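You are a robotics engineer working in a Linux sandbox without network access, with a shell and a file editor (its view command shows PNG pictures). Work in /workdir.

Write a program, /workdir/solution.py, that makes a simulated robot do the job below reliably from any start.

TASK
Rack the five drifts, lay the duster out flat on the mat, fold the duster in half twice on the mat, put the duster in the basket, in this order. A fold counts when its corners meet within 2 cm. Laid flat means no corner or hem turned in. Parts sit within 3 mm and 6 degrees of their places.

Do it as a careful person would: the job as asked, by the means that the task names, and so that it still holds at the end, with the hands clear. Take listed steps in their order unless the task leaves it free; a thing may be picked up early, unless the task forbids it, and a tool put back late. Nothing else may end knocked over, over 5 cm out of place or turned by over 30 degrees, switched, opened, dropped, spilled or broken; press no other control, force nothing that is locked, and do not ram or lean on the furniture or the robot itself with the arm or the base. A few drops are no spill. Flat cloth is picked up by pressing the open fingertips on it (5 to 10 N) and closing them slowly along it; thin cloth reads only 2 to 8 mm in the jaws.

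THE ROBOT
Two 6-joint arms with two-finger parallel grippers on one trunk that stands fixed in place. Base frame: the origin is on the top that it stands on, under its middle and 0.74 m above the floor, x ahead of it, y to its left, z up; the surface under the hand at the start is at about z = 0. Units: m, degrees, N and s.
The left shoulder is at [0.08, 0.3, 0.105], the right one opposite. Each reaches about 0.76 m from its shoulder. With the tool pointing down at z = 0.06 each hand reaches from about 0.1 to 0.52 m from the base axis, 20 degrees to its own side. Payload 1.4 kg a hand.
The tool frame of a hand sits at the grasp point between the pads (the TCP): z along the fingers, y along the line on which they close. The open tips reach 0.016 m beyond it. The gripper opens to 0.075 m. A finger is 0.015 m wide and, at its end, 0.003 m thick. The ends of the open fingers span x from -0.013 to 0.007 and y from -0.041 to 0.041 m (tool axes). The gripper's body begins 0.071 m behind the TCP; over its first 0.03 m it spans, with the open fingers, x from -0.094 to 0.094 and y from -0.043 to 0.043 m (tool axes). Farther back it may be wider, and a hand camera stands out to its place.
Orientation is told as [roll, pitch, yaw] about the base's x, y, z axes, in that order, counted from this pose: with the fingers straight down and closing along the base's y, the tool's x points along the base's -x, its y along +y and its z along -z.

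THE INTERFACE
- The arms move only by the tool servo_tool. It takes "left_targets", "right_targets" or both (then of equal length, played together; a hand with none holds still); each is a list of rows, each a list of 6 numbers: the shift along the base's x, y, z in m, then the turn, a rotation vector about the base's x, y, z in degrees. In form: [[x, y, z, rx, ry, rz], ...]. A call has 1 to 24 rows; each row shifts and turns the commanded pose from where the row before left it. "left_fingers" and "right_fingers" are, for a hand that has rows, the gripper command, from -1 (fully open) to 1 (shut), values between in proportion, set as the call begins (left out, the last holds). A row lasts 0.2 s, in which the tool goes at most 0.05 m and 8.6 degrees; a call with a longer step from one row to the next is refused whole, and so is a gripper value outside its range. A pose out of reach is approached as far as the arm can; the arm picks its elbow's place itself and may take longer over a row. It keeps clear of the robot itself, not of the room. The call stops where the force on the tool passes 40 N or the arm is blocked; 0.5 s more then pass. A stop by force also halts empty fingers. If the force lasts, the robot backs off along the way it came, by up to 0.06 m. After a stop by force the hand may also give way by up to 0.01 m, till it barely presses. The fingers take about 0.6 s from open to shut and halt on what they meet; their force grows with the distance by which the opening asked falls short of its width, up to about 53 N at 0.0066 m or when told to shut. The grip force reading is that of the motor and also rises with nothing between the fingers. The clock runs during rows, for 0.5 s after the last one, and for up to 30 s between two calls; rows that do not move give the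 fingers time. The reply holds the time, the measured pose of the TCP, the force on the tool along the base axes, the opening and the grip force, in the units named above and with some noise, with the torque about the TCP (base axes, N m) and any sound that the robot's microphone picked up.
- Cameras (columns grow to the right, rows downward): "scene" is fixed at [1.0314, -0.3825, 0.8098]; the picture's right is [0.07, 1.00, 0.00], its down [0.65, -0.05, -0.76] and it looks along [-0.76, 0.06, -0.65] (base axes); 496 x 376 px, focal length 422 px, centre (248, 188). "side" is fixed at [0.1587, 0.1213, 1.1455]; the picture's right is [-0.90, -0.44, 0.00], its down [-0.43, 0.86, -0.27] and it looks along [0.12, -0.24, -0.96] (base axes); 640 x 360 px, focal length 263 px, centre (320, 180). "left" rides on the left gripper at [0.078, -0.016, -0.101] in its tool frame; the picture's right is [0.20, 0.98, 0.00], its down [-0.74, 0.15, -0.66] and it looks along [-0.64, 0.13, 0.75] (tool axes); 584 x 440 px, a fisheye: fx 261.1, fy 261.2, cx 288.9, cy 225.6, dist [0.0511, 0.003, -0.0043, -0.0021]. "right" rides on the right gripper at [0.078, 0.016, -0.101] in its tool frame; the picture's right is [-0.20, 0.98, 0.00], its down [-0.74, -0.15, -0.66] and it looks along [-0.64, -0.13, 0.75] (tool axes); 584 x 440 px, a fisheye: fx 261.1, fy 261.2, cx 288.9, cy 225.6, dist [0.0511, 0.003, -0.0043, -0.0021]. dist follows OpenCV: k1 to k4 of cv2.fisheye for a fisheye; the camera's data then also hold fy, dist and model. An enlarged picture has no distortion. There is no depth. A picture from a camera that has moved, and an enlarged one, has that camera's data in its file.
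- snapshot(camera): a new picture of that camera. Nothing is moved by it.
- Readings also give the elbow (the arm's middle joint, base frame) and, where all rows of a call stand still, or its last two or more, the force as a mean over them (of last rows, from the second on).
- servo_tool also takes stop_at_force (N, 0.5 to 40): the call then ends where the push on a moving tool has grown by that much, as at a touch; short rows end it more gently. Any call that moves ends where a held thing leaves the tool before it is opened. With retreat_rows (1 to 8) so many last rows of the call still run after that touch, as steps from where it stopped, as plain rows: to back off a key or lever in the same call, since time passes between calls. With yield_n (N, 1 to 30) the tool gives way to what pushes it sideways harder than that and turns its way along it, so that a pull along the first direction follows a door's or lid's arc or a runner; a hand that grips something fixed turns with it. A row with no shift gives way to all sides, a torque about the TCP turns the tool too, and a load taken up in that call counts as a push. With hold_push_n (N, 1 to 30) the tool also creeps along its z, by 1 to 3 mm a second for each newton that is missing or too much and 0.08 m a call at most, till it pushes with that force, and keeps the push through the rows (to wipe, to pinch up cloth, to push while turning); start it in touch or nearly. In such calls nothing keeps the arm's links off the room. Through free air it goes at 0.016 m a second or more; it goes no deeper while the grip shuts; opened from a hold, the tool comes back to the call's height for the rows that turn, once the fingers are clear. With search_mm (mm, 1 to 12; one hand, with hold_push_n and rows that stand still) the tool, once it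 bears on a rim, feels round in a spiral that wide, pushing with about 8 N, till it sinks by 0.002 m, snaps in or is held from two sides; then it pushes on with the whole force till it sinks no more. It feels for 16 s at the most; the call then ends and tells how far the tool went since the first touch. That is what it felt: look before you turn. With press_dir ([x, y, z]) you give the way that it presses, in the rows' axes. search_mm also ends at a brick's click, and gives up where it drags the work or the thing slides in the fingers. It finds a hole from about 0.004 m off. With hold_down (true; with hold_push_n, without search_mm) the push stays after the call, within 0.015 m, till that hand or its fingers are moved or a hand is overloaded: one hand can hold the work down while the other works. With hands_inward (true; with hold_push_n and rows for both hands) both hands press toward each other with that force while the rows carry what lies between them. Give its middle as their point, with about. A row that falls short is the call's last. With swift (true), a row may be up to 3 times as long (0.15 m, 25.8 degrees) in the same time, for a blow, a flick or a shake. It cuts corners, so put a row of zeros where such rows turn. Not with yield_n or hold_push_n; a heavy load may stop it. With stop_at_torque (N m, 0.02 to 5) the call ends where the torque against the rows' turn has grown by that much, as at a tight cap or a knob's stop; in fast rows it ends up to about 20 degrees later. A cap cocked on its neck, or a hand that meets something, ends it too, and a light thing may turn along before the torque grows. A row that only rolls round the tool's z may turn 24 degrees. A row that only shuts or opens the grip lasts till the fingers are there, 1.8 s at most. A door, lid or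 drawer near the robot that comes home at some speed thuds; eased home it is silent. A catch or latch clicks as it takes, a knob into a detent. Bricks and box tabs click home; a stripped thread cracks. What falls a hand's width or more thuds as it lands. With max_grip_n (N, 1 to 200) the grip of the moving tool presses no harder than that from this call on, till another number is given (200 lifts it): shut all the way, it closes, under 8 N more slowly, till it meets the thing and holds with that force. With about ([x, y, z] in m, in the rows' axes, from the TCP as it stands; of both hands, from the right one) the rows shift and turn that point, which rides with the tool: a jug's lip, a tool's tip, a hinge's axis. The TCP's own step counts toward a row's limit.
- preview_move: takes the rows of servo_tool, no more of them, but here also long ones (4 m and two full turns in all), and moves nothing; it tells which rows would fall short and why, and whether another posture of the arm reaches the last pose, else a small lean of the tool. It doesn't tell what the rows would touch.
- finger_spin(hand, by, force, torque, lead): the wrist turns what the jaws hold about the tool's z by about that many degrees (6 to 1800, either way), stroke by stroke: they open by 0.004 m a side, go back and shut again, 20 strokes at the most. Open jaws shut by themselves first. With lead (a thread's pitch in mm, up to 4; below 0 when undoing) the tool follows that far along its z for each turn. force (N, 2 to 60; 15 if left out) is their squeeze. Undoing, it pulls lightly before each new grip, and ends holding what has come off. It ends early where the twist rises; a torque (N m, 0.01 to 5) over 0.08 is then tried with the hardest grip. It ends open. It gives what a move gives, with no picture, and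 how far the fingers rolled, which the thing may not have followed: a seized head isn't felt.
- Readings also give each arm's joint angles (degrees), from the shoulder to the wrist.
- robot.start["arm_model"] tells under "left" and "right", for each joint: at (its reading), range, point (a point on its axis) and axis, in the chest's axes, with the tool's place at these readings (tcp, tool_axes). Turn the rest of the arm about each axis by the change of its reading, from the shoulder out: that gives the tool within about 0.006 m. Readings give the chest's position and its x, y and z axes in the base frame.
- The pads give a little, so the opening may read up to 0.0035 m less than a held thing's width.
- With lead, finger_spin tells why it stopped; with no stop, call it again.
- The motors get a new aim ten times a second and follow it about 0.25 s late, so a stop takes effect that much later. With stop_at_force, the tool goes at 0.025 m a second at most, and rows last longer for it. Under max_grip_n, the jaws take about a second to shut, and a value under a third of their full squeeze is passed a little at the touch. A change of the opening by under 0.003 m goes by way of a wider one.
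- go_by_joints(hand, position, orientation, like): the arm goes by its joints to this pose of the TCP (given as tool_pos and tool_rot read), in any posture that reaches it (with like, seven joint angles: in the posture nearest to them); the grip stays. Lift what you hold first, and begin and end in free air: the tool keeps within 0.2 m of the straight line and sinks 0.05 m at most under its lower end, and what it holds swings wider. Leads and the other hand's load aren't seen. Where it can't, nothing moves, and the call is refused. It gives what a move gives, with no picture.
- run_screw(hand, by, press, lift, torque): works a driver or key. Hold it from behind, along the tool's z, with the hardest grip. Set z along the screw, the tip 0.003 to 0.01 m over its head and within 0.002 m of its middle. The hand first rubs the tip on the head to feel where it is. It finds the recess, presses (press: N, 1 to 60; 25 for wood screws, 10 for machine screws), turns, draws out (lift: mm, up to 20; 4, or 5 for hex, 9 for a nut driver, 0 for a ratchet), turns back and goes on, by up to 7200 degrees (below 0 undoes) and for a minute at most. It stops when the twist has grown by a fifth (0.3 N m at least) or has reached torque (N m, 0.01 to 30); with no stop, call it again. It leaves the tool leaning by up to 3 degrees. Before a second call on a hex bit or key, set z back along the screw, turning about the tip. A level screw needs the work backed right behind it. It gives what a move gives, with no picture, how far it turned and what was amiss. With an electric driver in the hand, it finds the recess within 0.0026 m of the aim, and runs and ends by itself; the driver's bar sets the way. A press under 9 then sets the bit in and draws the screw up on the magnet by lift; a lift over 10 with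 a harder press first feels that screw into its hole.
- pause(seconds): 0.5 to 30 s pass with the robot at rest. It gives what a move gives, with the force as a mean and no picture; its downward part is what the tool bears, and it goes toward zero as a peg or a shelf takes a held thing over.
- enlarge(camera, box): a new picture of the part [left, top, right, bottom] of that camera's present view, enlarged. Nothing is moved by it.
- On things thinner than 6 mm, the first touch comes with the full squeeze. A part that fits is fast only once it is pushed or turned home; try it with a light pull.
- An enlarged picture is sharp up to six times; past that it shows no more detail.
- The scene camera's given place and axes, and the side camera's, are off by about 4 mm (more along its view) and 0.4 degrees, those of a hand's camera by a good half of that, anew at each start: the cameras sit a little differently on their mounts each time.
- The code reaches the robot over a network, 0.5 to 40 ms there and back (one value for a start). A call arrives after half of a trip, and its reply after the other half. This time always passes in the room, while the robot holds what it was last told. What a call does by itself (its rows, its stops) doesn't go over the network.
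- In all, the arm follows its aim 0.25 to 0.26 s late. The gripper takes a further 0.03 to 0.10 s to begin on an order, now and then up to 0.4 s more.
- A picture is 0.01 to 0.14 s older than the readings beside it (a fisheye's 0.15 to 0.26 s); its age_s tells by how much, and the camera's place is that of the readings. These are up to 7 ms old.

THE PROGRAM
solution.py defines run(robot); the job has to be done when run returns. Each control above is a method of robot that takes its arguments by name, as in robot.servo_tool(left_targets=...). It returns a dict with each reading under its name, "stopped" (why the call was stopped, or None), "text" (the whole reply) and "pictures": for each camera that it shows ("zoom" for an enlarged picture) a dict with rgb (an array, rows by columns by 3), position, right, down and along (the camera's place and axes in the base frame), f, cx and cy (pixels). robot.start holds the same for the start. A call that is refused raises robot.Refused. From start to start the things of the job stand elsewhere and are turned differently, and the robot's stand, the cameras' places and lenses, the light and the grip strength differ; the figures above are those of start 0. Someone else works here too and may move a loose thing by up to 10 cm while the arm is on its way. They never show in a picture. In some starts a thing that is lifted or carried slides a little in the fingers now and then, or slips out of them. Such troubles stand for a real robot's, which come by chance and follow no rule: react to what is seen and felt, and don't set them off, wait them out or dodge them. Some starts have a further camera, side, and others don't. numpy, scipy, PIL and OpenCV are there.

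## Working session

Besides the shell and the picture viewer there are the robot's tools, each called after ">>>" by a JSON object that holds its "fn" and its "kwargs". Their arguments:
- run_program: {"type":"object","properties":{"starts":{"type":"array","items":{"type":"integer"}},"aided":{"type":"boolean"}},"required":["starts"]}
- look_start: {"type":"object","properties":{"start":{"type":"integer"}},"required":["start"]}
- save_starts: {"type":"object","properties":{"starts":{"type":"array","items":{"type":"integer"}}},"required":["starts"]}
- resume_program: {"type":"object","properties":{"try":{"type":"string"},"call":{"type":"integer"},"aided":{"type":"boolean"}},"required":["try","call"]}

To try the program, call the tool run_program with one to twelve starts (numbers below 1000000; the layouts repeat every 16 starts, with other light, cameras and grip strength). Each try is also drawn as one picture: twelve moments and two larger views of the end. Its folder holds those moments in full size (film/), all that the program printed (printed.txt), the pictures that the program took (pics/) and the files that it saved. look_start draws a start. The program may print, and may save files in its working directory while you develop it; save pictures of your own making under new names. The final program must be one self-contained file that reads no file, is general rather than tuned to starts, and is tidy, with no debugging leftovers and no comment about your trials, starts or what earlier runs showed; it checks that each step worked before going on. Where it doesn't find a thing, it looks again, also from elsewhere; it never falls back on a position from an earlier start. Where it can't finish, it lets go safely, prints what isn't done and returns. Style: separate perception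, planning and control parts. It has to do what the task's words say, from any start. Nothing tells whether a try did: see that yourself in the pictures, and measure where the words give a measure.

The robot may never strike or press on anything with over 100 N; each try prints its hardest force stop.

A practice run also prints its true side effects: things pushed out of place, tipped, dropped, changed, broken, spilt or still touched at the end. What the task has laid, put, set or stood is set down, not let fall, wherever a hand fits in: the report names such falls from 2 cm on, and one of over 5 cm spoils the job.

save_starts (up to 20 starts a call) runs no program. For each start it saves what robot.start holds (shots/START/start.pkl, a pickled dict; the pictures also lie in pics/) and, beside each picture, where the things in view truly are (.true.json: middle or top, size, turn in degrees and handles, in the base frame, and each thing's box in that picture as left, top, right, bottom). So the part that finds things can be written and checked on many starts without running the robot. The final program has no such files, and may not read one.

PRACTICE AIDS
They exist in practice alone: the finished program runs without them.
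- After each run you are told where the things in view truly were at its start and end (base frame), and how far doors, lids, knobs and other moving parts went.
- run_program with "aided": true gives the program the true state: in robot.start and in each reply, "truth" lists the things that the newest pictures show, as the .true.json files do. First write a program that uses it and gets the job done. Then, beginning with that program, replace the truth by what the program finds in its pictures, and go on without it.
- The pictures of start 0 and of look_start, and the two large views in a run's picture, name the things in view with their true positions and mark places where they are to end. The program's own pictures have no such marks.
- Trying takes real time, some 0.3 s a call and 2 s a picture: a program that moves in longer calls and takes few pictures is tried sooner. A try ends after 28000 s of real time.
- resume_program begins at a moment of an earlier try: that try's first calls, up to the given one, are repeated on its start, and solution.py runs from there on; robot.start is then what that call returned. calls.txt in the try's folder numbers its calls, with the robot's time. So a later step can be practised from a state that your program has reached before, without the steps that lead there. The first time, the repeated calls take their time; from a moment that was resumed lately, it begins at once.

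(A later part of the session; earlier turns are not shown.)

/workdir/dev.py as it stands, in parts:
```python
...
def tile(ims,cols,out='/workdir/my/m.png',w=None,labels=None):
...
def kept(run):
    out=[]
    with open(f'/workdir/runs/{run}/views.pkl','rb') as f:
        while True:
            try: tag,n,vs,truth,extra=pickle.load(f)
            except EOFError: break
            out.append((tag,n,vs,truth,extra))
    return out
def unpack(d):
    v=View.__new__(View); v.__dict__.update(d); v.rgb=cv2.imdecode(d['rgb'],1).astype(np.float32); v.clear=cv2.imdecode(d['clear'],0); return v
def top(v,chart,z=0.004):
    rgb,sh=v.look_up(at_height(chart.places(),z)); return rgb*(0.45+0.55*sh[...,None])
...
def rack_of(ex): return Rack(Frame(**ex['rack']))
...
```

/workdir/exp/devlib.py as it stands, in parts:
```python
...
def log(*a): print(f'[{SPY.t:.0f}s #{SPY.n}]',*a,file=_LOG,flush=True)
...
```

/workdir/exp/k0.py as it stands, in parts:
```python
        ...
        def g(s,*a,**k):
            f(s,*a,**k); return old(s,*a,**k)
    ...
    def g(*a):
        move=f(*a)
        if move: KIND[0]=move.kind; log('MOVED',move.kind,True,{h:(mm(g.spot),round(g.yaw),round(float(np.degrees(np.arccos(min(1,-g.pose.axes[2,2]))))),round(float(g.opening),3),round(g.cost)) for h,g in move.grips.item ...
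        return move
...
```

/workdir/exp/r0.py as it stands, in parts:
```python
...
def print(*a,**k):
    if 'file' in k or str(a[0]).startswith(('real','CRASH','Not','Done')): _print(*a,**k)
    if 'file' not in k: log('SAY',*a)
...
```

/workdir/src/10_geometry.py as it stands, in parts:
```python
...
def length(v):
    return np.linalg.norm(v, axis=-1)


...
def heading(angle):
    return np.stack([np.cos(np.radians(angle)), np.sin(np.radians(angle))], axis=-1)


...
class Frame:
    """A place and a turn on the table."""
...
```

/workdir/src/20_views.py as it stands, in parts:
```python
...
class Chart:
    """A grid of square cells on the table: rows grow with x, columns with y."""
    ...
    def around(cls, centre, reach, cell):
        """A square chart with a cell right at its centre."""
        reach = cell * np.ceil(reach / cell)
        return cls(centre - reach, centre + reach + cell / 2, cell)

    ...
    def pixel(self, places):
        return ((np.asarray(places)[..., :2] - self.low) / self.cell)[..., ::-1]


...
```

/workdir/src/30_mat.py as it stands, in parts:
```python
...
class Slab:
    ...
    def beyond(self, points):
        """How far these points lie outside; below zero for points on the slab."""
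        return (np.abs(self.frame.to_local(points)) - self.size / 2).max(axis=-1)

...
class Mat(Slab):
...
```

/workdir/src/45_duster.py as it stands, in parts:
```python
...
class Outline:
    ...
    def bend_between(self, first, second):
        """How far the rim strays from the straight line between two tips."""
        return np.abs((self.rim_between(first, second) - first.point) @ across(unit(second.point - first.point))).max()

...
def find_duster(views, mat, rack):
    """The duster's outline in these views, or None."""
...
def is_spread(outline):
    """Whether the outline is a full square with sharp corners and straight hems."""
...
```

```bash
cd /workdir && cat dev.py seq.py; cat src/10_geometry.py
```

```text
"""offline helpers"""
import glob,pickle,sys,json,time
for _f in sorted(glob.glob('/workdir/src/*.py')): exec(compile(open(_f).read(),_f,'exec'))
np.set_printoptions(suppress=True,linewidth=200,precision=4)
def shots(run):
    out=[]
    with open(f'/workdir/runs/{run}/shots.pkl','rb') as f:
        while True:
            try: tag,cam,pic,st=pickle.load(f)
            except EOFError: break
            pic['rgb']=cv2.imdecode(pic['rgb'],1); out.append((tag,cam,pic,st))
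    return out
def pose_of(st,h): return Pose(np.array(st[h+'_tool_pos']),Rotation.from_euler('xyz',st[h+'_tool_rot'],degrees=True).as_matrix()@FINGERS_DOWN)
def view_of(pic,st):
    v=View(pic)
    for h in HANDS: v.hide(arm_parts(h,pose_of(st,h),st[h+"_grip_width"],False))
    return v
def tile(ims,cols,out='/workdir/my/m.png',w=None,labels=None):
    ims=[np.ascontiguousarray(np.clip(i,0,255).astype(np.uint8)) for i in ims]
    ims=[np.dstack([i]*3) if i.ndim==2 else i for i in ims]
    if w: ims=[cv2.resize(i,(w,i.shape[0]*w//i.shape[1]),interpolation=cv2.INTER_AREA) for i in ims]
    if labels:
        for i,l in zip(ims,labels): cv2.putText(i,str(l),(2,11),0,0.4,(0,0,0),2); cv2.putText(i,str(l),(2,11),0,0.4,(255,255,255),1)
    H=max(i.shape[0] for i in ims);W=max(i.shape[1] for i in ims)
    ims=[np.pad(i,((0,H-i.shape[0]),(0,W-i.shape[1]),(0,0))) for i in ims]
    while len(ims)%cols: ims.append(ims[0]*0)
    cv2.imwrite(out,np.vstack([np.hstack(ims[i:i+cols]) for i in range(0,len(ims),cols)])[:,:,::-1])
def true(st,name): return next(t for t in st['truth'] if t['name'].startswith(name))
def kept(run):
    out=[]
    with open(f'/workdir/runs/{run}/views.pkl','rb') as f:
        while True:
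            try: tag,n,vs,truth,extra=pickle.load(f)
            except EOFError: break
            out.append((tag,n,vs,truth,extra))
    return out
def unpack(d):
    v=View.__new__(View); v.__dict__.update(d); v.rgb=cv2.imdecode(d['rgb'],1).astype(np.float32); v.clear=cv2.imdecode(d['clear'],0); return v
def top(v,chart,z=0.004):
    rgb,sh=v.look_up(at_height(chart.places(),z)); return rgb*(0.45+0.55*sh[...,None])
def states(run,which=(0,),w=230,tag_='state',cell=0.0015):
    ims=[];lab=[]
    for tag,n,vs,truth,ex in kept(run):
        if tag!=tag_: continue
        c=ex['mat']['centre']; ch=Chart(c-[0.17,0.27],c+[0.28,0.3],cell)
        for k in which:
            im=np.ascontiguousarray(top(unpack(vs[k]),ch))
            for i,p in enumerate(truth.get('duster',{}).get('own_corners',[])): cv2.putText(im,str(i),tuple((ch.pixel(p)+[-6,6]).astype(int).tolist()),0,0.6,(0,160,255),2)
            ims.append(im); lab.append(f'{run[9:]} #{n} {truth.get("duster",{}).get("lies_open","")}')
    return ims,lab
def pic(path):
    d=json.load(open(path[:-4]+'.json')); d['rgb']=cv2.imread(path)[:,:,::-1]; return View(d)
NAMES=['red','purple','blue','green','orange']
def rack_of(ex): return Rack(Frame(**ex['rack']))
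def true_drifts(tr,rack):
    r0=np.array(tr['mat']['top'][:2])+[-0.005,-0.335]
    return [(Drift(i,at_height(rack.frame.to_base(np.array(tr[n+' bearing drift']['centre'][:2])-r0),tr[n+' bearing drift']['centre'][2]),UP),tr[n+' bearing drift']['tilt']) for i,n in enumerate(NAMES)]
def raws(run,k=0,tag_='state'):
    R=[(unpack(vs[k]).rgb,f'{run[9:]} #{n} {tr.get("duster",{}).get("lies_open","")}') for tag,n,vs,tr,ex in kept(run) if tag==tag_ and len(vs)>k]
    return [r[0] for r in R],[r[1] for r in R]
def state(run,n0):
    for tag,n,vs,tr,ex in kept(run):
        if n==n0 and tag=='state':
            mat=Mat(Frame(**ex['mat'])); views=[unpack(v) for v in vs]
            return find_duster(views,mat,rack_of(ex)),mat,views,tr
def replay(move,mat,verbose=True):
    now={h:lookout(h,mat) for h in HANDS}; now.update({h:g.pose.moved(0.03*UP) for h,g in move.grips.items()})
    for stations in move.stretches:
        paths={h:straight(h,now[h],*(s[h] for s in stations),count=2+6//len(stations)) for h in stations[0]}
        paths=steered(paths,now)
        for i in range(len(paths[RIGHT])):
            now={**now,**{h:p[i] for h,p in paths.items()}}
            if verbose: print(' '.join(f'{h[0]} {now[h].at(TIP).round(2)} {joint_angles(h,now[h]).round().astype(int)} b{gap_to_body(h,now[h]):.3f}' for h in paths),f'gap {gap_between_arms(now):.3f}')
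        if verbose: print()
def story(run):
    """top views of the states, labelled with the move that led to each"""
    import re
    ev=[(int(m[1]),(m[3] or 's')[0]+('!' if m[4]=='False' else '')) for m in re.finditer(r'#(\d+)\] (MOVED (\w+) (\w+)|STROKED)',open(f'/workdir/runs/{run}/log.txt').read())]
    ims,lab=states(run); out=[]
    for l in lab:
        n=int(l.split('#')[1].split()[0]); b=[k for m,k in ev if m<n]; out.append(l+' '+(b[-1].upper() if b else ''))
    return ims,out
def film(run,cols=4,w=420,k=0):
    R=[(unpack(vs[min(k,len(vs)-1)]).rgb,f'{run[9:]} #{n} {tag}') for tag,n,vs,tr,ex in kept(run)]
    tile([r[0] for r in R],cols,w=w,labels=[r[1] for r in R])
def cached():
    for run,n,chart,bits,shape,ex,tr,b in pickle.load(open('/tmp/states.pkl','rb')):
        mask=np.unpackbits(bits)[:shape[0]*shape[1]].reshape(shape).astype(bool)
        yield run,n,Outline(chart,mask,[]),Mat(Frame(**ex['mat'])),tr,Basket(Frame(np.array(b['centre'][:2]),b['yaw']))
def worst(move,mat):
    now={h:lookout(h,mat) for h in HANDS}; now.update({h:g.pose.moved(0.03*UP) for h,g in move.grips.items()}); out=[]
    for stations in move.stretches:
        paths=steered({h:straight(h,now[h],*(s[h] for s in stations),count=2+6//len(stations)) for h in stations[0]},now)
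        c=timed({h:joint_angles(h,Pose.stacked([now[h]]+p)) for h,p in paths.items()},0.14); P={h:tool_pose(h,a) for h,a in c.items()}
        out.append((min(gap_to_body(h,p).min() for h,p in P.items()),min(joint_room(h,p).min() for h,p in P.items()),gap_between_arms({**now,**P}).min()))
        now={**now,**{h:p[-1] for h,p in paths.items()}}
    return np.array(out)
def stories(run,starts,low=0.0,per=12,cols=6,w=260,skip=0):
    I=[];L=[]
    for s in starts:
        ims,lab=story(f'{run}_start{s}')
        sel=[(i,l[:-1]+'b' if l[-1]=='S' else l) for k,(i,l) in enumerate(zip(ims,lab)) if (float(l.split()[2])>low or l[-1] in 'DE') and not (k+1<len(lab) and lab[k+1].split()[-1]==l.split()[-1] and l.split()[-1] in 'EH' and float(lab[k+1].split()[2])>0.5)][skip:skip+per]
        pad=-len(sel)%cols
        I+=[i for i,l in sel]+[sel[0][0]*0]*pad; L+=[l for i,l in sel]+['']*pad
    tile(I,cols,w=w,labels=L)
import re,glob,sys
for r in sorted(glob.glob(f'/workdir/runs/{sys.argv[1]}_*')):
    out=[]
    for l in open(r+'/log.txt'):
        if m:=re.search(r'MOVED (\w+)',l): out.append({'tip':'K','diagonal':'D','edge':'E','rim':'R','hem':'S'}.get(m[1],m[1]))
        elif m:=re.search(r'area .* open ([\d.]+)',l): out.append(str(round(100*float(m[1]))))
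        elif m:=re.search(r'SAY The duster: (.*)\.',l): out.append('<'+m[1][:22]+'>')
        elif 'STROKED' in l: out.append('b')
        elif 'SPREAD True' in l: out.append('*')
        elif m:=re.search(r'PHASE (\w+)',l): out.append('['+m[1]+']')
        elif m:=re.search(r'\[(\d+)s.*RACKED',l): out.append('t'+m[1])
    print(r[-7:],' '.join(out))
"""Racks five bearing drifts, lays a duster flat, folds it twice and puts it in a basket.

The parts of this file, in order: geometry, perception, planning, control and the job itself.
Lengths are in metres and angles in degrees; places are in the robot's base frame.
"""
import copy
import itertools
import re
from dataclasses import dataclass
from typing import NamedTuple

import cv2
import numpy as np
from scipy import ndimage
from scipy.optimize import least_squares
from scipy.spatial.transform import Rotation

# ======================================================================================
# Geometry
# ======================================================================================

LEFT, RIGHT = HANDS = ("left", "right")
OTHER = {LEFT: RIGHT, RIGHT: LEFT}
UP = np.array([0.0, 0.0, 1.0])
FINGERS_DOWN = np.diag([-1.0, 1.0, -1.0])

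FOOT = {LEFT: np.array([0.06, 0.3]), RIGHT: np.array([0.06, -0.3])}
MIRROR = {LEFT: -1.0, RIGHT: 1.0}
SHOULDER_OUT, SHOULDER_UP = 0.02, 0.105
UPPER_ARM, FOREARM, WRIST_LINK = 0.264, 0.2523, 0.074
FOREARM_CRANK = np.radians(13.77)
WRIST_IN_TOOL = np.array([-0.044, 0.0, -0.1663])
JOINT_LOW = np.array([-148.0, -88.0, 33.0, -88.0, 2.0, -118.0])
JOINT_HIGH = np.array([173.0, 118.0, 175.0, 88.0, 178.0, 118.0])
JAW_SPAN = 0.075
TIP = np.array([-0.002, 0.0, 0.016])


def unit(v):
    v = np.asarray(v, float)
    return v / np.maximum(np.linalg.norm(v, axis=-1, keepdims=True), 1e-12)


def length(v):
    return np.linalg.norm(v, axis=-1)


def dot(a, b):
    return np.sum(a * b, axis=-1)


def column(values):
    return np.asarray(values, float)[..., None]


def at_height(xy, z):
    """The point or points xy, put at height z."""
    xy = np.asarray(xy, float)
    return np.stack(np.broadcast_arrays(xy[..., 0], xy[..., 1], z), axis=-1)


def bearing(v):
    return np.degrees(np.arctan2(np.asarray(v)[..., 1], np.asarray(v)[..., 0]))


def heading(angle):
    return np.stack([np.cos(np.radians(angle)), np.sin(np.radians(angle))], axis=-1)


def across(v):
    """The level vector or vectors v, turned a quarter turn to the left."""
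    return np.stack([-v[..., 1], v[..., 0]], axis=-1)


def wrap(angle, period=360.0):
    return (angle + period / 2) % period - period / 2


def turn(rotvec):
    """The rotation matrix for a rotation vector, or for each of many."""
    rotvec = np.asarray(rotvec, float)
    return Rotation.from_rotvec(rotvec.reshape(-1, 3), degrees=True).as_matrix().reshape(rotvec.shape + (3,))


def turn_between(start, end):
    return Rotation.from_matrix(end @ np.swapaxes(start, -1, -2)).as_rotvec(degrees=True)


def leaning(lean, towards):
    """The turn that swings downward fingers by `lean` towards the bearing `towards`."""
    return turn(column(lean) * at_height(-across(heading(towards)), 0.0))


def attitude(yaw, lean=0.0):
    """Tool axes with a level closing line, the fingers leaning towards the bearing `yaw`."""
    return leaning(lean, yaw) @ turn(column(yaw) * UP) @ FINGERS_DOWN


def arm_bearing(hand, point):
    return bearing(np.asarray(point)[..., :2] - FOOT[hand])


class Pose(NamedTuple):
    """A tool's place and its axes as columns; both may be stacks of many."""
    position: np.ndarray
    axes: np.ndarray

    @classmethod
    def placing(cls, local, point, axes):
        """The pose with these axes that puts the point `local` of the tool at `point`."""
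        return cls(point - axes @ local, axes)

    @classmethod
    def stacked(cls, poses):
        return cls(*map(np.array, zip(*poses)))

    def item(self, index):
        return Pose(self.position[index], self.axes[index])

    def at(self, local):
        return self.position + self.axes @ local

    def to_local(self, points):
        return (points - self.position) @ self.axes

    def moved(self, shift):
        return Pose(self.position + shift, self.axes)

    def changed(self, step):
        """The pose after a step: a shift, then a rotation vector."""
        return Pose(self.position + step[..., :3], turn(step[..., 3:]) @ self.axes)

    def step_to(self, other):
        return np.concatenate([other.position - self.position, turn_between(self.axes, other.axes)], axis=-1)


@dataclass
class Frame:
    """A place and a turn on the table."""
    centre: np.ndarray
    yaw: float

    def to_base(self, local):
        local = np.asarray(local, float)
        axis = heading(self.yaw)
        return self.centre + local[..., :1] * axis + local[..., 1:2] * across(axis)

    def to_local(self, points):
        axis = heading(self.yaw)
        return (np.asarray(points)[..., :2] - self.centre) @ np.stack([axis, across(axis)], axis=1)

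    def corners(self, size):
        """The corners of a rectangle of this size, anticlockwise."""
        return self.to_base(np.array([[-1, -1], [1, -1], [1, 1], [-1, 1]]) * np.asarray(size) / 2)


def joint_angles(hand, pose):
    """The six joint angles for a tool pose; the elbow is straight where the arm is too short."""
    wrist, fingers = pose.at(WRIST_IN_TOOL), pose.axes[..., 2]
    out = at_height(unit(wrist[..., :2] - FOOT[hand]), 0.0)
    pitch = np.arctan2(dot(fingers, out), fingers[..., 2]) % (2 * np.pi)
    side = np.arcsin(np.clip(dot(fingers[..., :2], across(out)), -1, 1))
    r = length(wrist[..., :2] - FOOT[hand]) - SHOULDER_OUT - WRIST_LINK * np.sin(pitch)
    h = wrist[..., 2] - SHOULDER_UP - WRIST_LINK * np.cos(pitch)
    bend = np.arccos(np.clip((r * r + h * h - UPPER_ARM ** 2 - FOREARM ** 2) / (2 * UPPER_ARM * FOREARM), -1, 1))
    shoulder = np.arctan2(r, h) - np.arctan2(FOREARM * np.sin(bend), UPPER_ARM + FOREARM * np.cos(bend))
    elbow = bend + FOREARM_CRANK
    unrolled = column(np.cos(pitch)) * out - column(np.sin(pitch)) * UP
    roll = np.arctan2(-dot(unrolled, pose.axes[..., 1]), dot(unrolled, pose.axes[..., 0]))
    sign = MIRROR[hand]
    angles = (sign * np.radians(bearing(out)), shoulder, elbow, pitch - shoulder - elbow,
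              np.pi / 2 - sign * side, sign * roll)
    return np.degrees(np.stack(angles, axis=-1))


def arm_shape(hand, angles):
    """For six joint angles: the shoulder, the elbow and two points of the wrist, and the tool's pose."""
    sign = MIRROR[hand]
    out = at_height(heading(sign * np.asarray(angles)[..., 0]), 0.0)
    _, shoulder, elbow, nod, side, roll = column(np.moveaxis(np.radians(angles), -1, 0))
    pitch, side = shoulder + elbow + nod, sign * (np.pi / 2 - side)
    points = [at_height(FOOT[hand], SHOULDER_UP) + SHOULDER_OUT * out]
    for link, slope in ((UPPER_ARM, shoulder), (FOREARM, shoulder + elbow - FOREARM_CRANK), (WRIST_LINK, pitch)):
        points.append(points[-1] + link * (np.sin(slope) * out + np.cos(slope) * UP))
    z = np.cos(side) * unit(points[3] - points[2]) + np.sin(side) * at_height(across(out), 0.0)
    unrolled = np.cos(pitch) * out - np.sin(pitch) * UP
    x = np.cos(roll) * unrolled + np.sin(sign * roll) * np.cross(z, unrolled)
    return points, Pose.placing(WRIST_IN_TOOL, points[3], np.stack([x, np.cross(z, x), z], axis=-1))


def tool_pose(hand, angles):
    return arm_shape(hand, angles)[1]


def jacobian(hand, angles):
    """The tool's step for a degree of each joint, as columns."""
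    return 100 * tool_pose(hand, angles).step_to(tool_pose(hand, angles + 0.01 * np.eye(6))).T


def joint_room(hand, pose):
    """How far the joint nearest to its end is from it; below zero for a pose out of reach."""
    angles = joint_angles(hand, pose)
    return np.minimum(angles - JOINT_LOW, JOINT_HIGH - angles).min(axis=-1)


HAND_BALLS = np.array([[0.09, 0.0, -0.116, 0.042], [0.03, 0.0, -0.145, 0.02], [-0.044, 0.0, -0.14, 0.04],
                       *([x, y, -0.085, 0.032] for x in (-0.074, -0.02) for y in (-0.03, 0.03)),
                       [-0.03, 0.0, -0.035, 0.03], [0.0, 0.0, 0.0, 0.02]])
ARM_RADIUS, FOOT_RADIUS = 0.037, 0.058
TRUNK_BALLS = np.array([[0.0, 0.0, 0.02, 0.055], *([0.0, 0.0, z, 0.035] for z in np.arange(0.08, 0.6, 0.05))])


def balls_of(hand, pose):
    """Balls (x, y, z, radius) that cover the foot with the upper arm, the forearm with the wrist, and the hand."""
    points = arm_shape(hand, joint_angles(hand, pose))[0]
    points = [np.broadcast_to(at_height(FOOT[hand], 0.02), points[0].shape)] + points
    links = [np.linspace(a, b, count, axis=-2) for a, b, count in zip(points, points[1:], (3, 8, 6, 2))]
    upper, lower = (np.insert(np.concatenate(links[i:i + 2], axis=-2), 3, ARM_RADIUS, axis=-1) for i in (0, 2))
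    upper[..., :4, 3] = FOOT_RADIUS
    gripper = np.stack([np.insert(pose.at(ball[:3]), 3, ball[3], axis=-1) for ball in HAND_BALLS], axis=-2)
    return upper, lower, gripper


def gap_between(balls, others):
    a, b = balls[..., :, None, :], others[..., None, :, :]
    return (length(a[..., :3] - b[..., :3]) - a[..., 3] - b[..., 3]).min(axis=(-1, -2))


def gap_to_body(hand, pose):
    """The room between a hand and its own upper arm, or between the arm and the trunk."""
    upper, lower, gripper = balls_of(hand, pose)
    return np.minimum(gap_between(upper, gripper), gap_between(np.concatenate([lower, gripper], axis=-2), TRUNK_BALLS))


def gap_between_arms(poses):
    """The room between the two arms; the hands, whose corners stick out of their balls, count as closer."""
    left, right = (balls_of(hand, poses[hand]) for hand in HANDS)
    return np.minimum(gap_between(np.concatenate(left, axis=-2), np.concatenate(right, axis=-2)),
                      gap_between(left[2], right[2]) - 0.024)
```

```bash
cd /workdir && cat > /tmp/a.py <<'F'
from dev import *
import os
ims=[];lab=[]
for r in sorted(os.listdir('runs')):
    if r[:3] not in ('045','046','047','048','038','039','040','041'): continue
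    try: K=kept(r)
    except: continue
    for tag,n,vs,tr,ex in K:
        t=tr.get('duster')
        if tag!='state' or not t or t['lies_open']<0.92 or 'rack' not in ex: continue
        mat=Mat(Frame(**ex['mat'])); views=[unpack(v) for v in vs]
        o=find_duster(views,mat,rack_of(ex))
        if o is None or mat.beyond(o.rim).max()>0.036: continue
        c=[t_ for t_ in o.tips if t_.cover<0.4]
        P=np.array([t_.point for t_ in c])
        print(len(ims),r,n,t['lies_open'],t['top_z'],round(o.area,2),[round(float(t_.cover),2) for t_ in c],(1000*length(P-np.roll(P,1,axis=0))).round(),[round(1000*o.bend_between(a,b)) for a,b in zip(c,c[1:]+c[:1])],round(1000*mat.beyond(o.rim).max()),is_spread(o))
        ch=Chart.around(o.middle,0.19,0.001)
        ims.append(top(views[0],ch)); lab.append(f'{len(ims)-1} {r[:3]} {r[9:]} #{n} {t["lies_open"]}')
tile(ims,6,w=300,labels=lab)
F
python3 - < /tmp/a.py
```

```text
0 045_start102 299 0.95 0.018 0.98 [0.33, 0.26, 0.27, 0.29] [272. 314. 311. 314.] [19, 8, 4, 32] 16 False
1 045_start102 354 0.97 0.016 1.01 [0.26, 0.3, 0.29, 0.3] [297. 317. 317. 312.] [2, 6, 4, 25] 32 False
2 045_start102 382 0.94 0.018 0.99 [0.3, 0.29, 0.29, 0.3] [288. 302. 321. 314.] [2, 11, 6, 27] 9 False
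3 045_start102 440 0.98 0.018 1.02 [0.24, 0.29, 0.3, 0.29] [303. 317. 312. 315.] [5, 5, 5, 23] 21 False
4 045_start102 469 0.98 0.018 1.03 [0.25, 0.3, 0.3, 0.29] [303. 317. 317. 314.] [3, 8, 4, 21] 18 False
5 045_start102 499 0.98 0.018 1.02 [0.26, 0.3, 0.3, 0.3] [300. 315. 317. 311.] [3, 9, 5, 22] 15 False
6 045_start103 261 0.93 0.023 0.97 [0.29, 0.31, 0.27, 0.34] [275. 319. 312. 308.] [8, 5, 6, 29] 35 False
7 045_start103 291 0.93 0.022 0.96 [0.29, 0.29, 0.26, 0.35] [277. 318. 312. 311.] [7, 3, 7, 32] 34 False
8 045_start103 316 0.93 0.022 0.97 [0.29, 0.29, 0.26, 0.34] [273. 318. 312. 317.] [8, 3, 10, 35] 31 False
9 045_start103 343 0.93 0.022 0.97 [0.3, 0.27, 0.3, 0.34] [271. 319. 312. 311.] [8, 7, 10, 34] 19 False
10 045_start103 400 0.93 0.023 0.96 [0.26, 0.29, 0.23, 0.34] [272. 322. 317. 315.] [6, 6, 7, 45] 35 False
11 045_start103 431 0.92 0.024 0.96 [0.26, 0.29, 0.3, 0.35] [277. 322. 312. 306.] [7, 7, 6, 42] 19 False
12 045_start103 463 0.92 0.025 0.96 [0.26, 0.29, 0.3, 0.35] [271. 322. 312. 311.] [8, 7, 9, 44] 18 False
13 045_start103 555 0.97 0.02 1.01 [0.31, 0.29, 0.29, 0.35] [294. 315. 311. 306.] [12, 5, 3, 21] 9 False
14 045_start104 478 0.97 0.02 1.01 [0.21, 0.31, 0.3, 0.33] [300. 320. 314. 308.] [2, 8, 6, 20] 26 False
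15 045_start104 505 0.97 0.022 1.01 [0.22, 0.3, 0.3, 0.32] [299. 322. 314. 311.] [4, 7, 6, 25] 18 False
16 045_start104 531 0.96 0.024 1.0 [0.21, 0.31, 0.3, 0.32] [296. 321. 311. 312.] [5, 7, 6, 29] 12 False
17 045_start105 292 0.93 0.022 0.97 [0.28, 0.28, 0.28, 0.3, 0.22] [ 60. 318. 314. 312. 217.] [6, 7, 4, 36, 10] 27 False
18 045_start105 318 0.94 0.021 0.98 [0.28, 0.28, 0.29, 0.29, 0.26] [ 57. 316. 315. 316. 216.] [7, 7, 5, 31, 10] 18 False
19 045_start105 400 0.97 0.015 1.03 [0.28, 0.29, 0.28, 0.3] [305. 316. 314. 311.] [8, 5, 3, 12] 16 True
20 045_start97 424 0.96 0.018 0.99 [0.29, 0.28, 0.3, 0.28] [304. 300. 306. 314.] [5, 3, 10, 17] 15 False
21 045_start97 484 0.95 0.018 0.99 [0.29, 0.29, 0.29, 0.28] [306. 302. 309. 314.] [5, 3, 6, 16] 14 False
22 045_start98 424 0.93 0.029 0.97 [0.24, 0.28, 0.32, 0.36] [291. 269. 317. 308.] [25, 11, 12, 15] 25 False
23 045_start98 451 0.93 0.021 0.98 [0.25, 0.29, 0.31, 0.36] [285. 294. 312. 312.] [11, 8, 15, 17] 9 False
24 045_start99 310 0.96 0.017 0.99 [0.24, 0.28, 0.37, 0.31, 0.39] [ 20. 314. 311. 305. 268.] [3, 8, 10, 22, 19] 28 False
25 045_start99 337 0.92 0.024 0.96 [0.35, 0.26, 0.28, 0.38, 0.3] [252.  18. 312. 311. 305.] [28, 8, 12, 9, 40] 4 False
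26 045_start99 425 0.98 0.014 1.02 [0.26, 0.29, 0.35, 0.31] [311. 308. 300. 306.] [6, 6, 10, 25] 16 False
27 045_start99 490 0.98 0.016 1.02 [0.28, 0.28, 0.36, 0.32] [296. 317. 310. 305.] [5, 9, 7, 16] 30 False
28 045_start99 515 0.98 0.017 1.01 [0.28, 0.29, 0.37, 0.3] [296. 315. 302. 314.] [5, 7, 13, 21] 24 False
29 045_start99 543 0.98 0.015 1.01 [0.28, 0.31, 0.37, 0.31] [293. 309. 312. 302.] [6, 13, 7, 18] 14 False
30 045_start99 605 0.98 0.015 1.02 [0.29, 0.29, 0.36, 0.3] [302. 317. 300. 315.] [6, 5, 14, 21] 19 False
31 046_start102 33 0.92 0.02 0.97 [0.17, 0.28, 0.29, 0.27] [305. 299. 317. 299.] [23, 9, 5, 5] 21 False
32 046_start102 52 0.92 0.02 0.97 [0.17, 0.29, 0.29, 0.27] [303. 294. 318. 306.] [24, 9, 6, 4] 21 False
```

View /workdir/my/m.png

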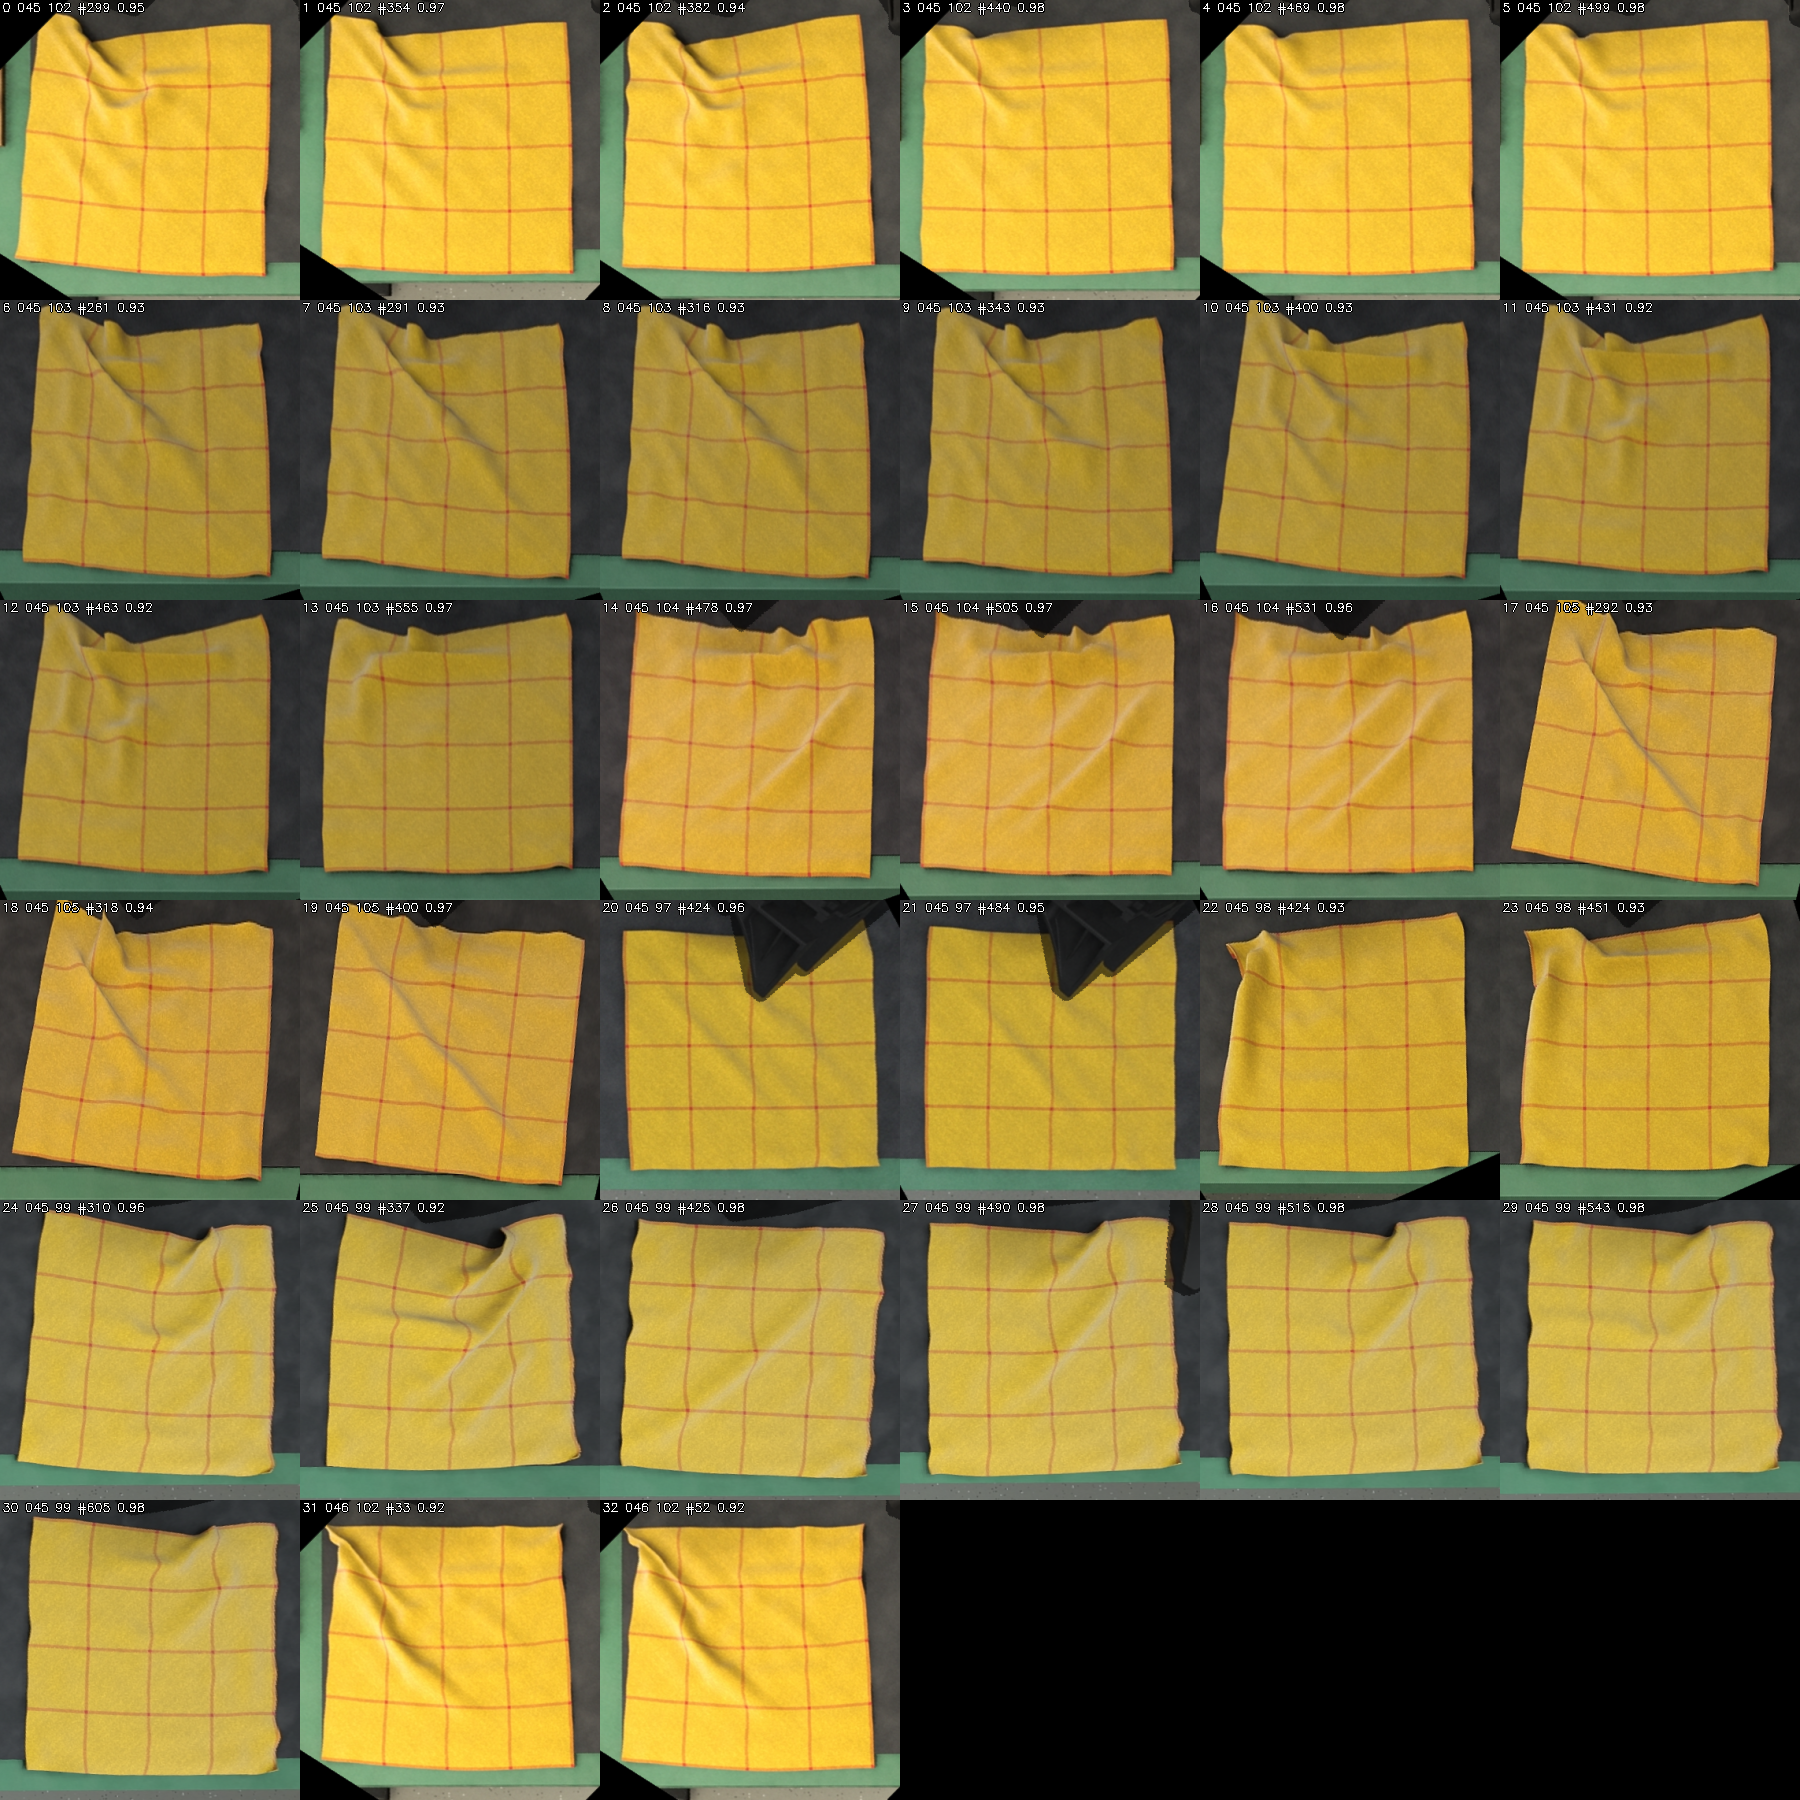

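```bash
cd /workdir && grep -n -m14 -e STOPPED -e "txt:" runs/045_start94/log.txt | cut -c1-260; echo; grep -B3 -m1 "way was blocked" runs/045_start94/log.txt | cut -c1-330; echo; python3 seq.py 045 | cut -c1-260; grep -c . runs/045_start95/log.txt; grep -e area -e MOVED runs/045_start95/log.txt | head -12 | cut -c1-200
```

```text
60:[294s #233]   STOPPED: stopped in row 3 (right hand): the arm was blocked (arm near the robot's body); the commanded pose is now the measured one

[294s #233]   STOPPED: stopped in row 3 (right hand): the arm was blocked (arm near the robot's body); the commanded pose is now the measured one
[294s #237] STATE TRUE [[0.243, -0.12, 0.004], [0.489, -0.189, -0.02], [0.445, -0.447, 0.001], [0.134, -0.381, 0.004]] 0.84 0.031
[294s #237]   area 0.84 [283.5, 320.9]  open 0.84 [([126.2, -384.6], 0.28), ([436.7, -449.1], 0.27), ([459.2, -167.1], 0.29), ([232.7, -125.1], 0.23)]
[294s #239] SAY The duster: the way was blocked.

tart100 t181 [flatten] 25 K 38 K 39 K 48 D 48 E 35 <too little of it lies > 24 K 24 K 32 K 43 D 48 E 39 <too little of it lies > 28 K 37 D 47 E 39 <too little of it lies > 21 K 40 D 46 E 36 <too little of it lies >
tart101 t138 [flatten] 20 K 32 K 55 D 41 E 56 57 b 77 <the way was blocked> 77 b 78 b 79 S 65 61 b 77 b 75 b 76 S 63 59 b 75 b 74 <the way was blocked>
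tart102 t135 [flatten] 19 K 21 K 44 D 49 E 64 61 b 95 b 95 S 76 72 b 97 b 94 S 79 75 b 98 b 98 b 98 S 77 73 b 92 b
tart103 t138 [flatten] 19 K 35 K 43 D 44 E 72 71 b 93 b 93 b 93 b 93 S 70 65 b 93 b 92 b 92 S 77 71 b 98 b 97 S 75
tart104 t158 [flatten] 20 K 41 D 36 K 39 D 25 K 43 D 46 E 68 67 b 91 b 89 b 89 b 89 S 77 71 b 97 b 97 b 96 S 81
tart105 t142 [flatten] 20 K 21 K 45 D 49 E 74 74 b 95 b 93 b 94 S 78 73 b 97 b 97 [fold] fold 50
start94 t133 [flatten] 19 K 47 D 46 E 66 63 b 84 <the way was blocked> 84 <the way was blocked> 84 <the way was blocked> 84 S <the way was blocked> 84 <the way was blocked> 84 <the way was blocked> 84 <the way was blocked> 84 <the way was blocked> 84 S <the wa
start95 t188 [flatten] 20 K 20 K 20 D 20 E 20 <too little of it lies > 20 K 20 D 20 E 20 <too little of it lies > 20 K 20 D 20 E 20 20 b 20 S 20 20 b 20 <the way was blocked> 20 b 20 b
start96 t118 [flatten] 20 K 47 K 52 K 37 D 46 E 60 56 b 72 <the way was blocked> 72 b 69 <the way was blocked> 69 K 37 K 23 K 29 K 38 D 51 E 45 <too little of it lies > 37 K
start97 t151 [flatten] 23 K 30 K 38 D 41 E 65 64 b 81 b 80 S 80 72 b 90 S 76 70 b 96 S 78 73 b 95 D 47 E 62 62 b 75 b
start98 t158 [flatten] 20 K 35 K 36 D 49 E 59 56 b 80 b 86 b 90 b 90 S 73 72 b 93 b 93 S 77 72 b 93 b 90 S 77 74 b
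start99 t179 [flatten] 19 K 33 K 49 D 51 E 69 70 b 96 b 92 S 85 78 b 99 b 98 S 78 72 b 98 b 98 b 98 S 78 72 b 98 b
187
[195s #192]   area 0.19 [160.8, 166.8] 01:87 02:97 03:76 open 0.2 [([209.2, -239.6], 0.35), ([263.2, -268.1], 0.28), ([323.2, -227.6], 0.36), ([309.7, -101.6], 0.34), ([273.7, -83.6], 0.31), ([164.2, 
[195s #194] MOVED tip True {'right': ([271.8, -247.9], 67, 0, 0.055, 5)}
[238s #215]   area 0.42 [181.1, 337.2] 01:87 02:97 03:76 open 0.2 [([246.7, -316.1], 0.33), ([390.7, -356.6], 0.31), ([422.2, -251.6], 0.39), ([282.7, -31.1], 0.34), ([221.2, -44.6], 0.24)]
[238s #217] MOVED tip True {'right': ([381.3, -336.7], -245, 10, 0.055, 19)}
[279s #238]   area 0.46 [185.1, 420.3] 01:87 02:97 03:76 open 0.2 [([222.7, -317.6], 0.32), ([404.2, -410.6], 0.27), ([441.7, -310.1], 0.39), ([225.7, -22.1], 0.18)]
[279s #240] MOVED diagonal True {'left': ([235.5, -41.8], -63, 0, 0.055, 8), 'right': ([396.3, -390.1], -69, 0, 0.055, 25)}
[308s #258]   area 0.44 [194.2, 414.0] 01:87 02:97 03:76 open 0.2 [([156.7, -391.1], 0.23), ([335.2, -217.1], 0.39), ([342.7, -170.6], 0.33), ([156.7, 22.9], 0.22)]
[308s #260] MOVED edge True {'left': ([164.7, 2.4], -68, 0, 0.055, 12), 'right': ([284.7, -234.5], -1, 0, 0.055, 2)}
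[340s #279]   area 0.15 [130.5, 235.5] 01:87 02:97 03:76 open 0.2 [([347.2, -404.6], 0.25), ([468.7, -389.6], 0.25), ([468.7, -169.1], 0.15)]
[358s #290]   area 0.27 [211.3, 214.2] 01:87 02:97 03:76 open 0.2 [([366.7, -409.1], 0.27), ([470.2, -346.1], 0.37), ([468.7, -173.6], 0.23), ([294.7, -205.1], 0.18)]
[358s #292] MOVED tip True {'right': ([292.3, -227.0], -96, 0, 0.055, 11)}
[393s #312]   area 0.43 [186.0, 381.0] 01:87 02:97 03:76 open 0.2 [([227.2, -332.6], 0.35), ([348.7, -392.6], 0.28), ([411.7, -259.1], 0.35), ([228.7, -11.6], 0.22), ([239.2, -101.6], 0.45)]
```

```bash
cd /workdir && cat > /tmp/a.py <<'F'
from dev import *
import os
ims=[];lab=[]
for r in sorted(os.listdir('runs')):
    if r[:3] not in ('045',): continue
    txt=open(f'runs/{r}/log.txt').read()
    K=kept(r)
    for m in re.finditer(r"#(\d+)\] MOVED edge True (.*)\n((?:.*\n)*?).* down (.*)\n(?:.*\n)*?.*shut (.*)\n(?:.*\n)*?.*area ([\d.]+)",txt):
        n0=int(m[1]); g=eval(m[2]); dn=eval(m[4]); sh=eval(m[5])
        tag,n,vs,tr,ex=[k for k in K if k[0]=='state' and k[1]<=n0][-1]
        h=max(g,key=lambda h:g[h][0][0]); spot=np.array(dn[h][0][:2])/1000
        ch=Chart.around(spot,0.085,0.0007); v=unpack(vs[0]); im=np.ascontiguousarray(top(v,ch,0.007))
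        for s in(-1,1): cv2.circle(im,tuple(ch.pixel(spot+s*g[h][3]/2*heading(g[h][1]+90)).astype(int).tolist()),5,(0,0,255),2)
        for p in tr['duster']['own_corners']: cv2.putText(im,f'{1000*p[2]:.0f}',tuple(ch.pixel(p).astype(int).tolist()),0,0.5,(0,255,255),1); cv2.circle(im,tuple(ch.pixel(p).astype(int).tolist()),2,(0,255,255),2)
        ims.append(im); lab.append(f'{r[9:]} {h[0]} l{g[h][2]} t{dn[h][1]} w{1000*sh[h][0]:.1f} a{m[6]}')
tile(ims,7,w=215,labels=lab)
F
python3 - < /tmp/a.py
```

```text
(no output)
```

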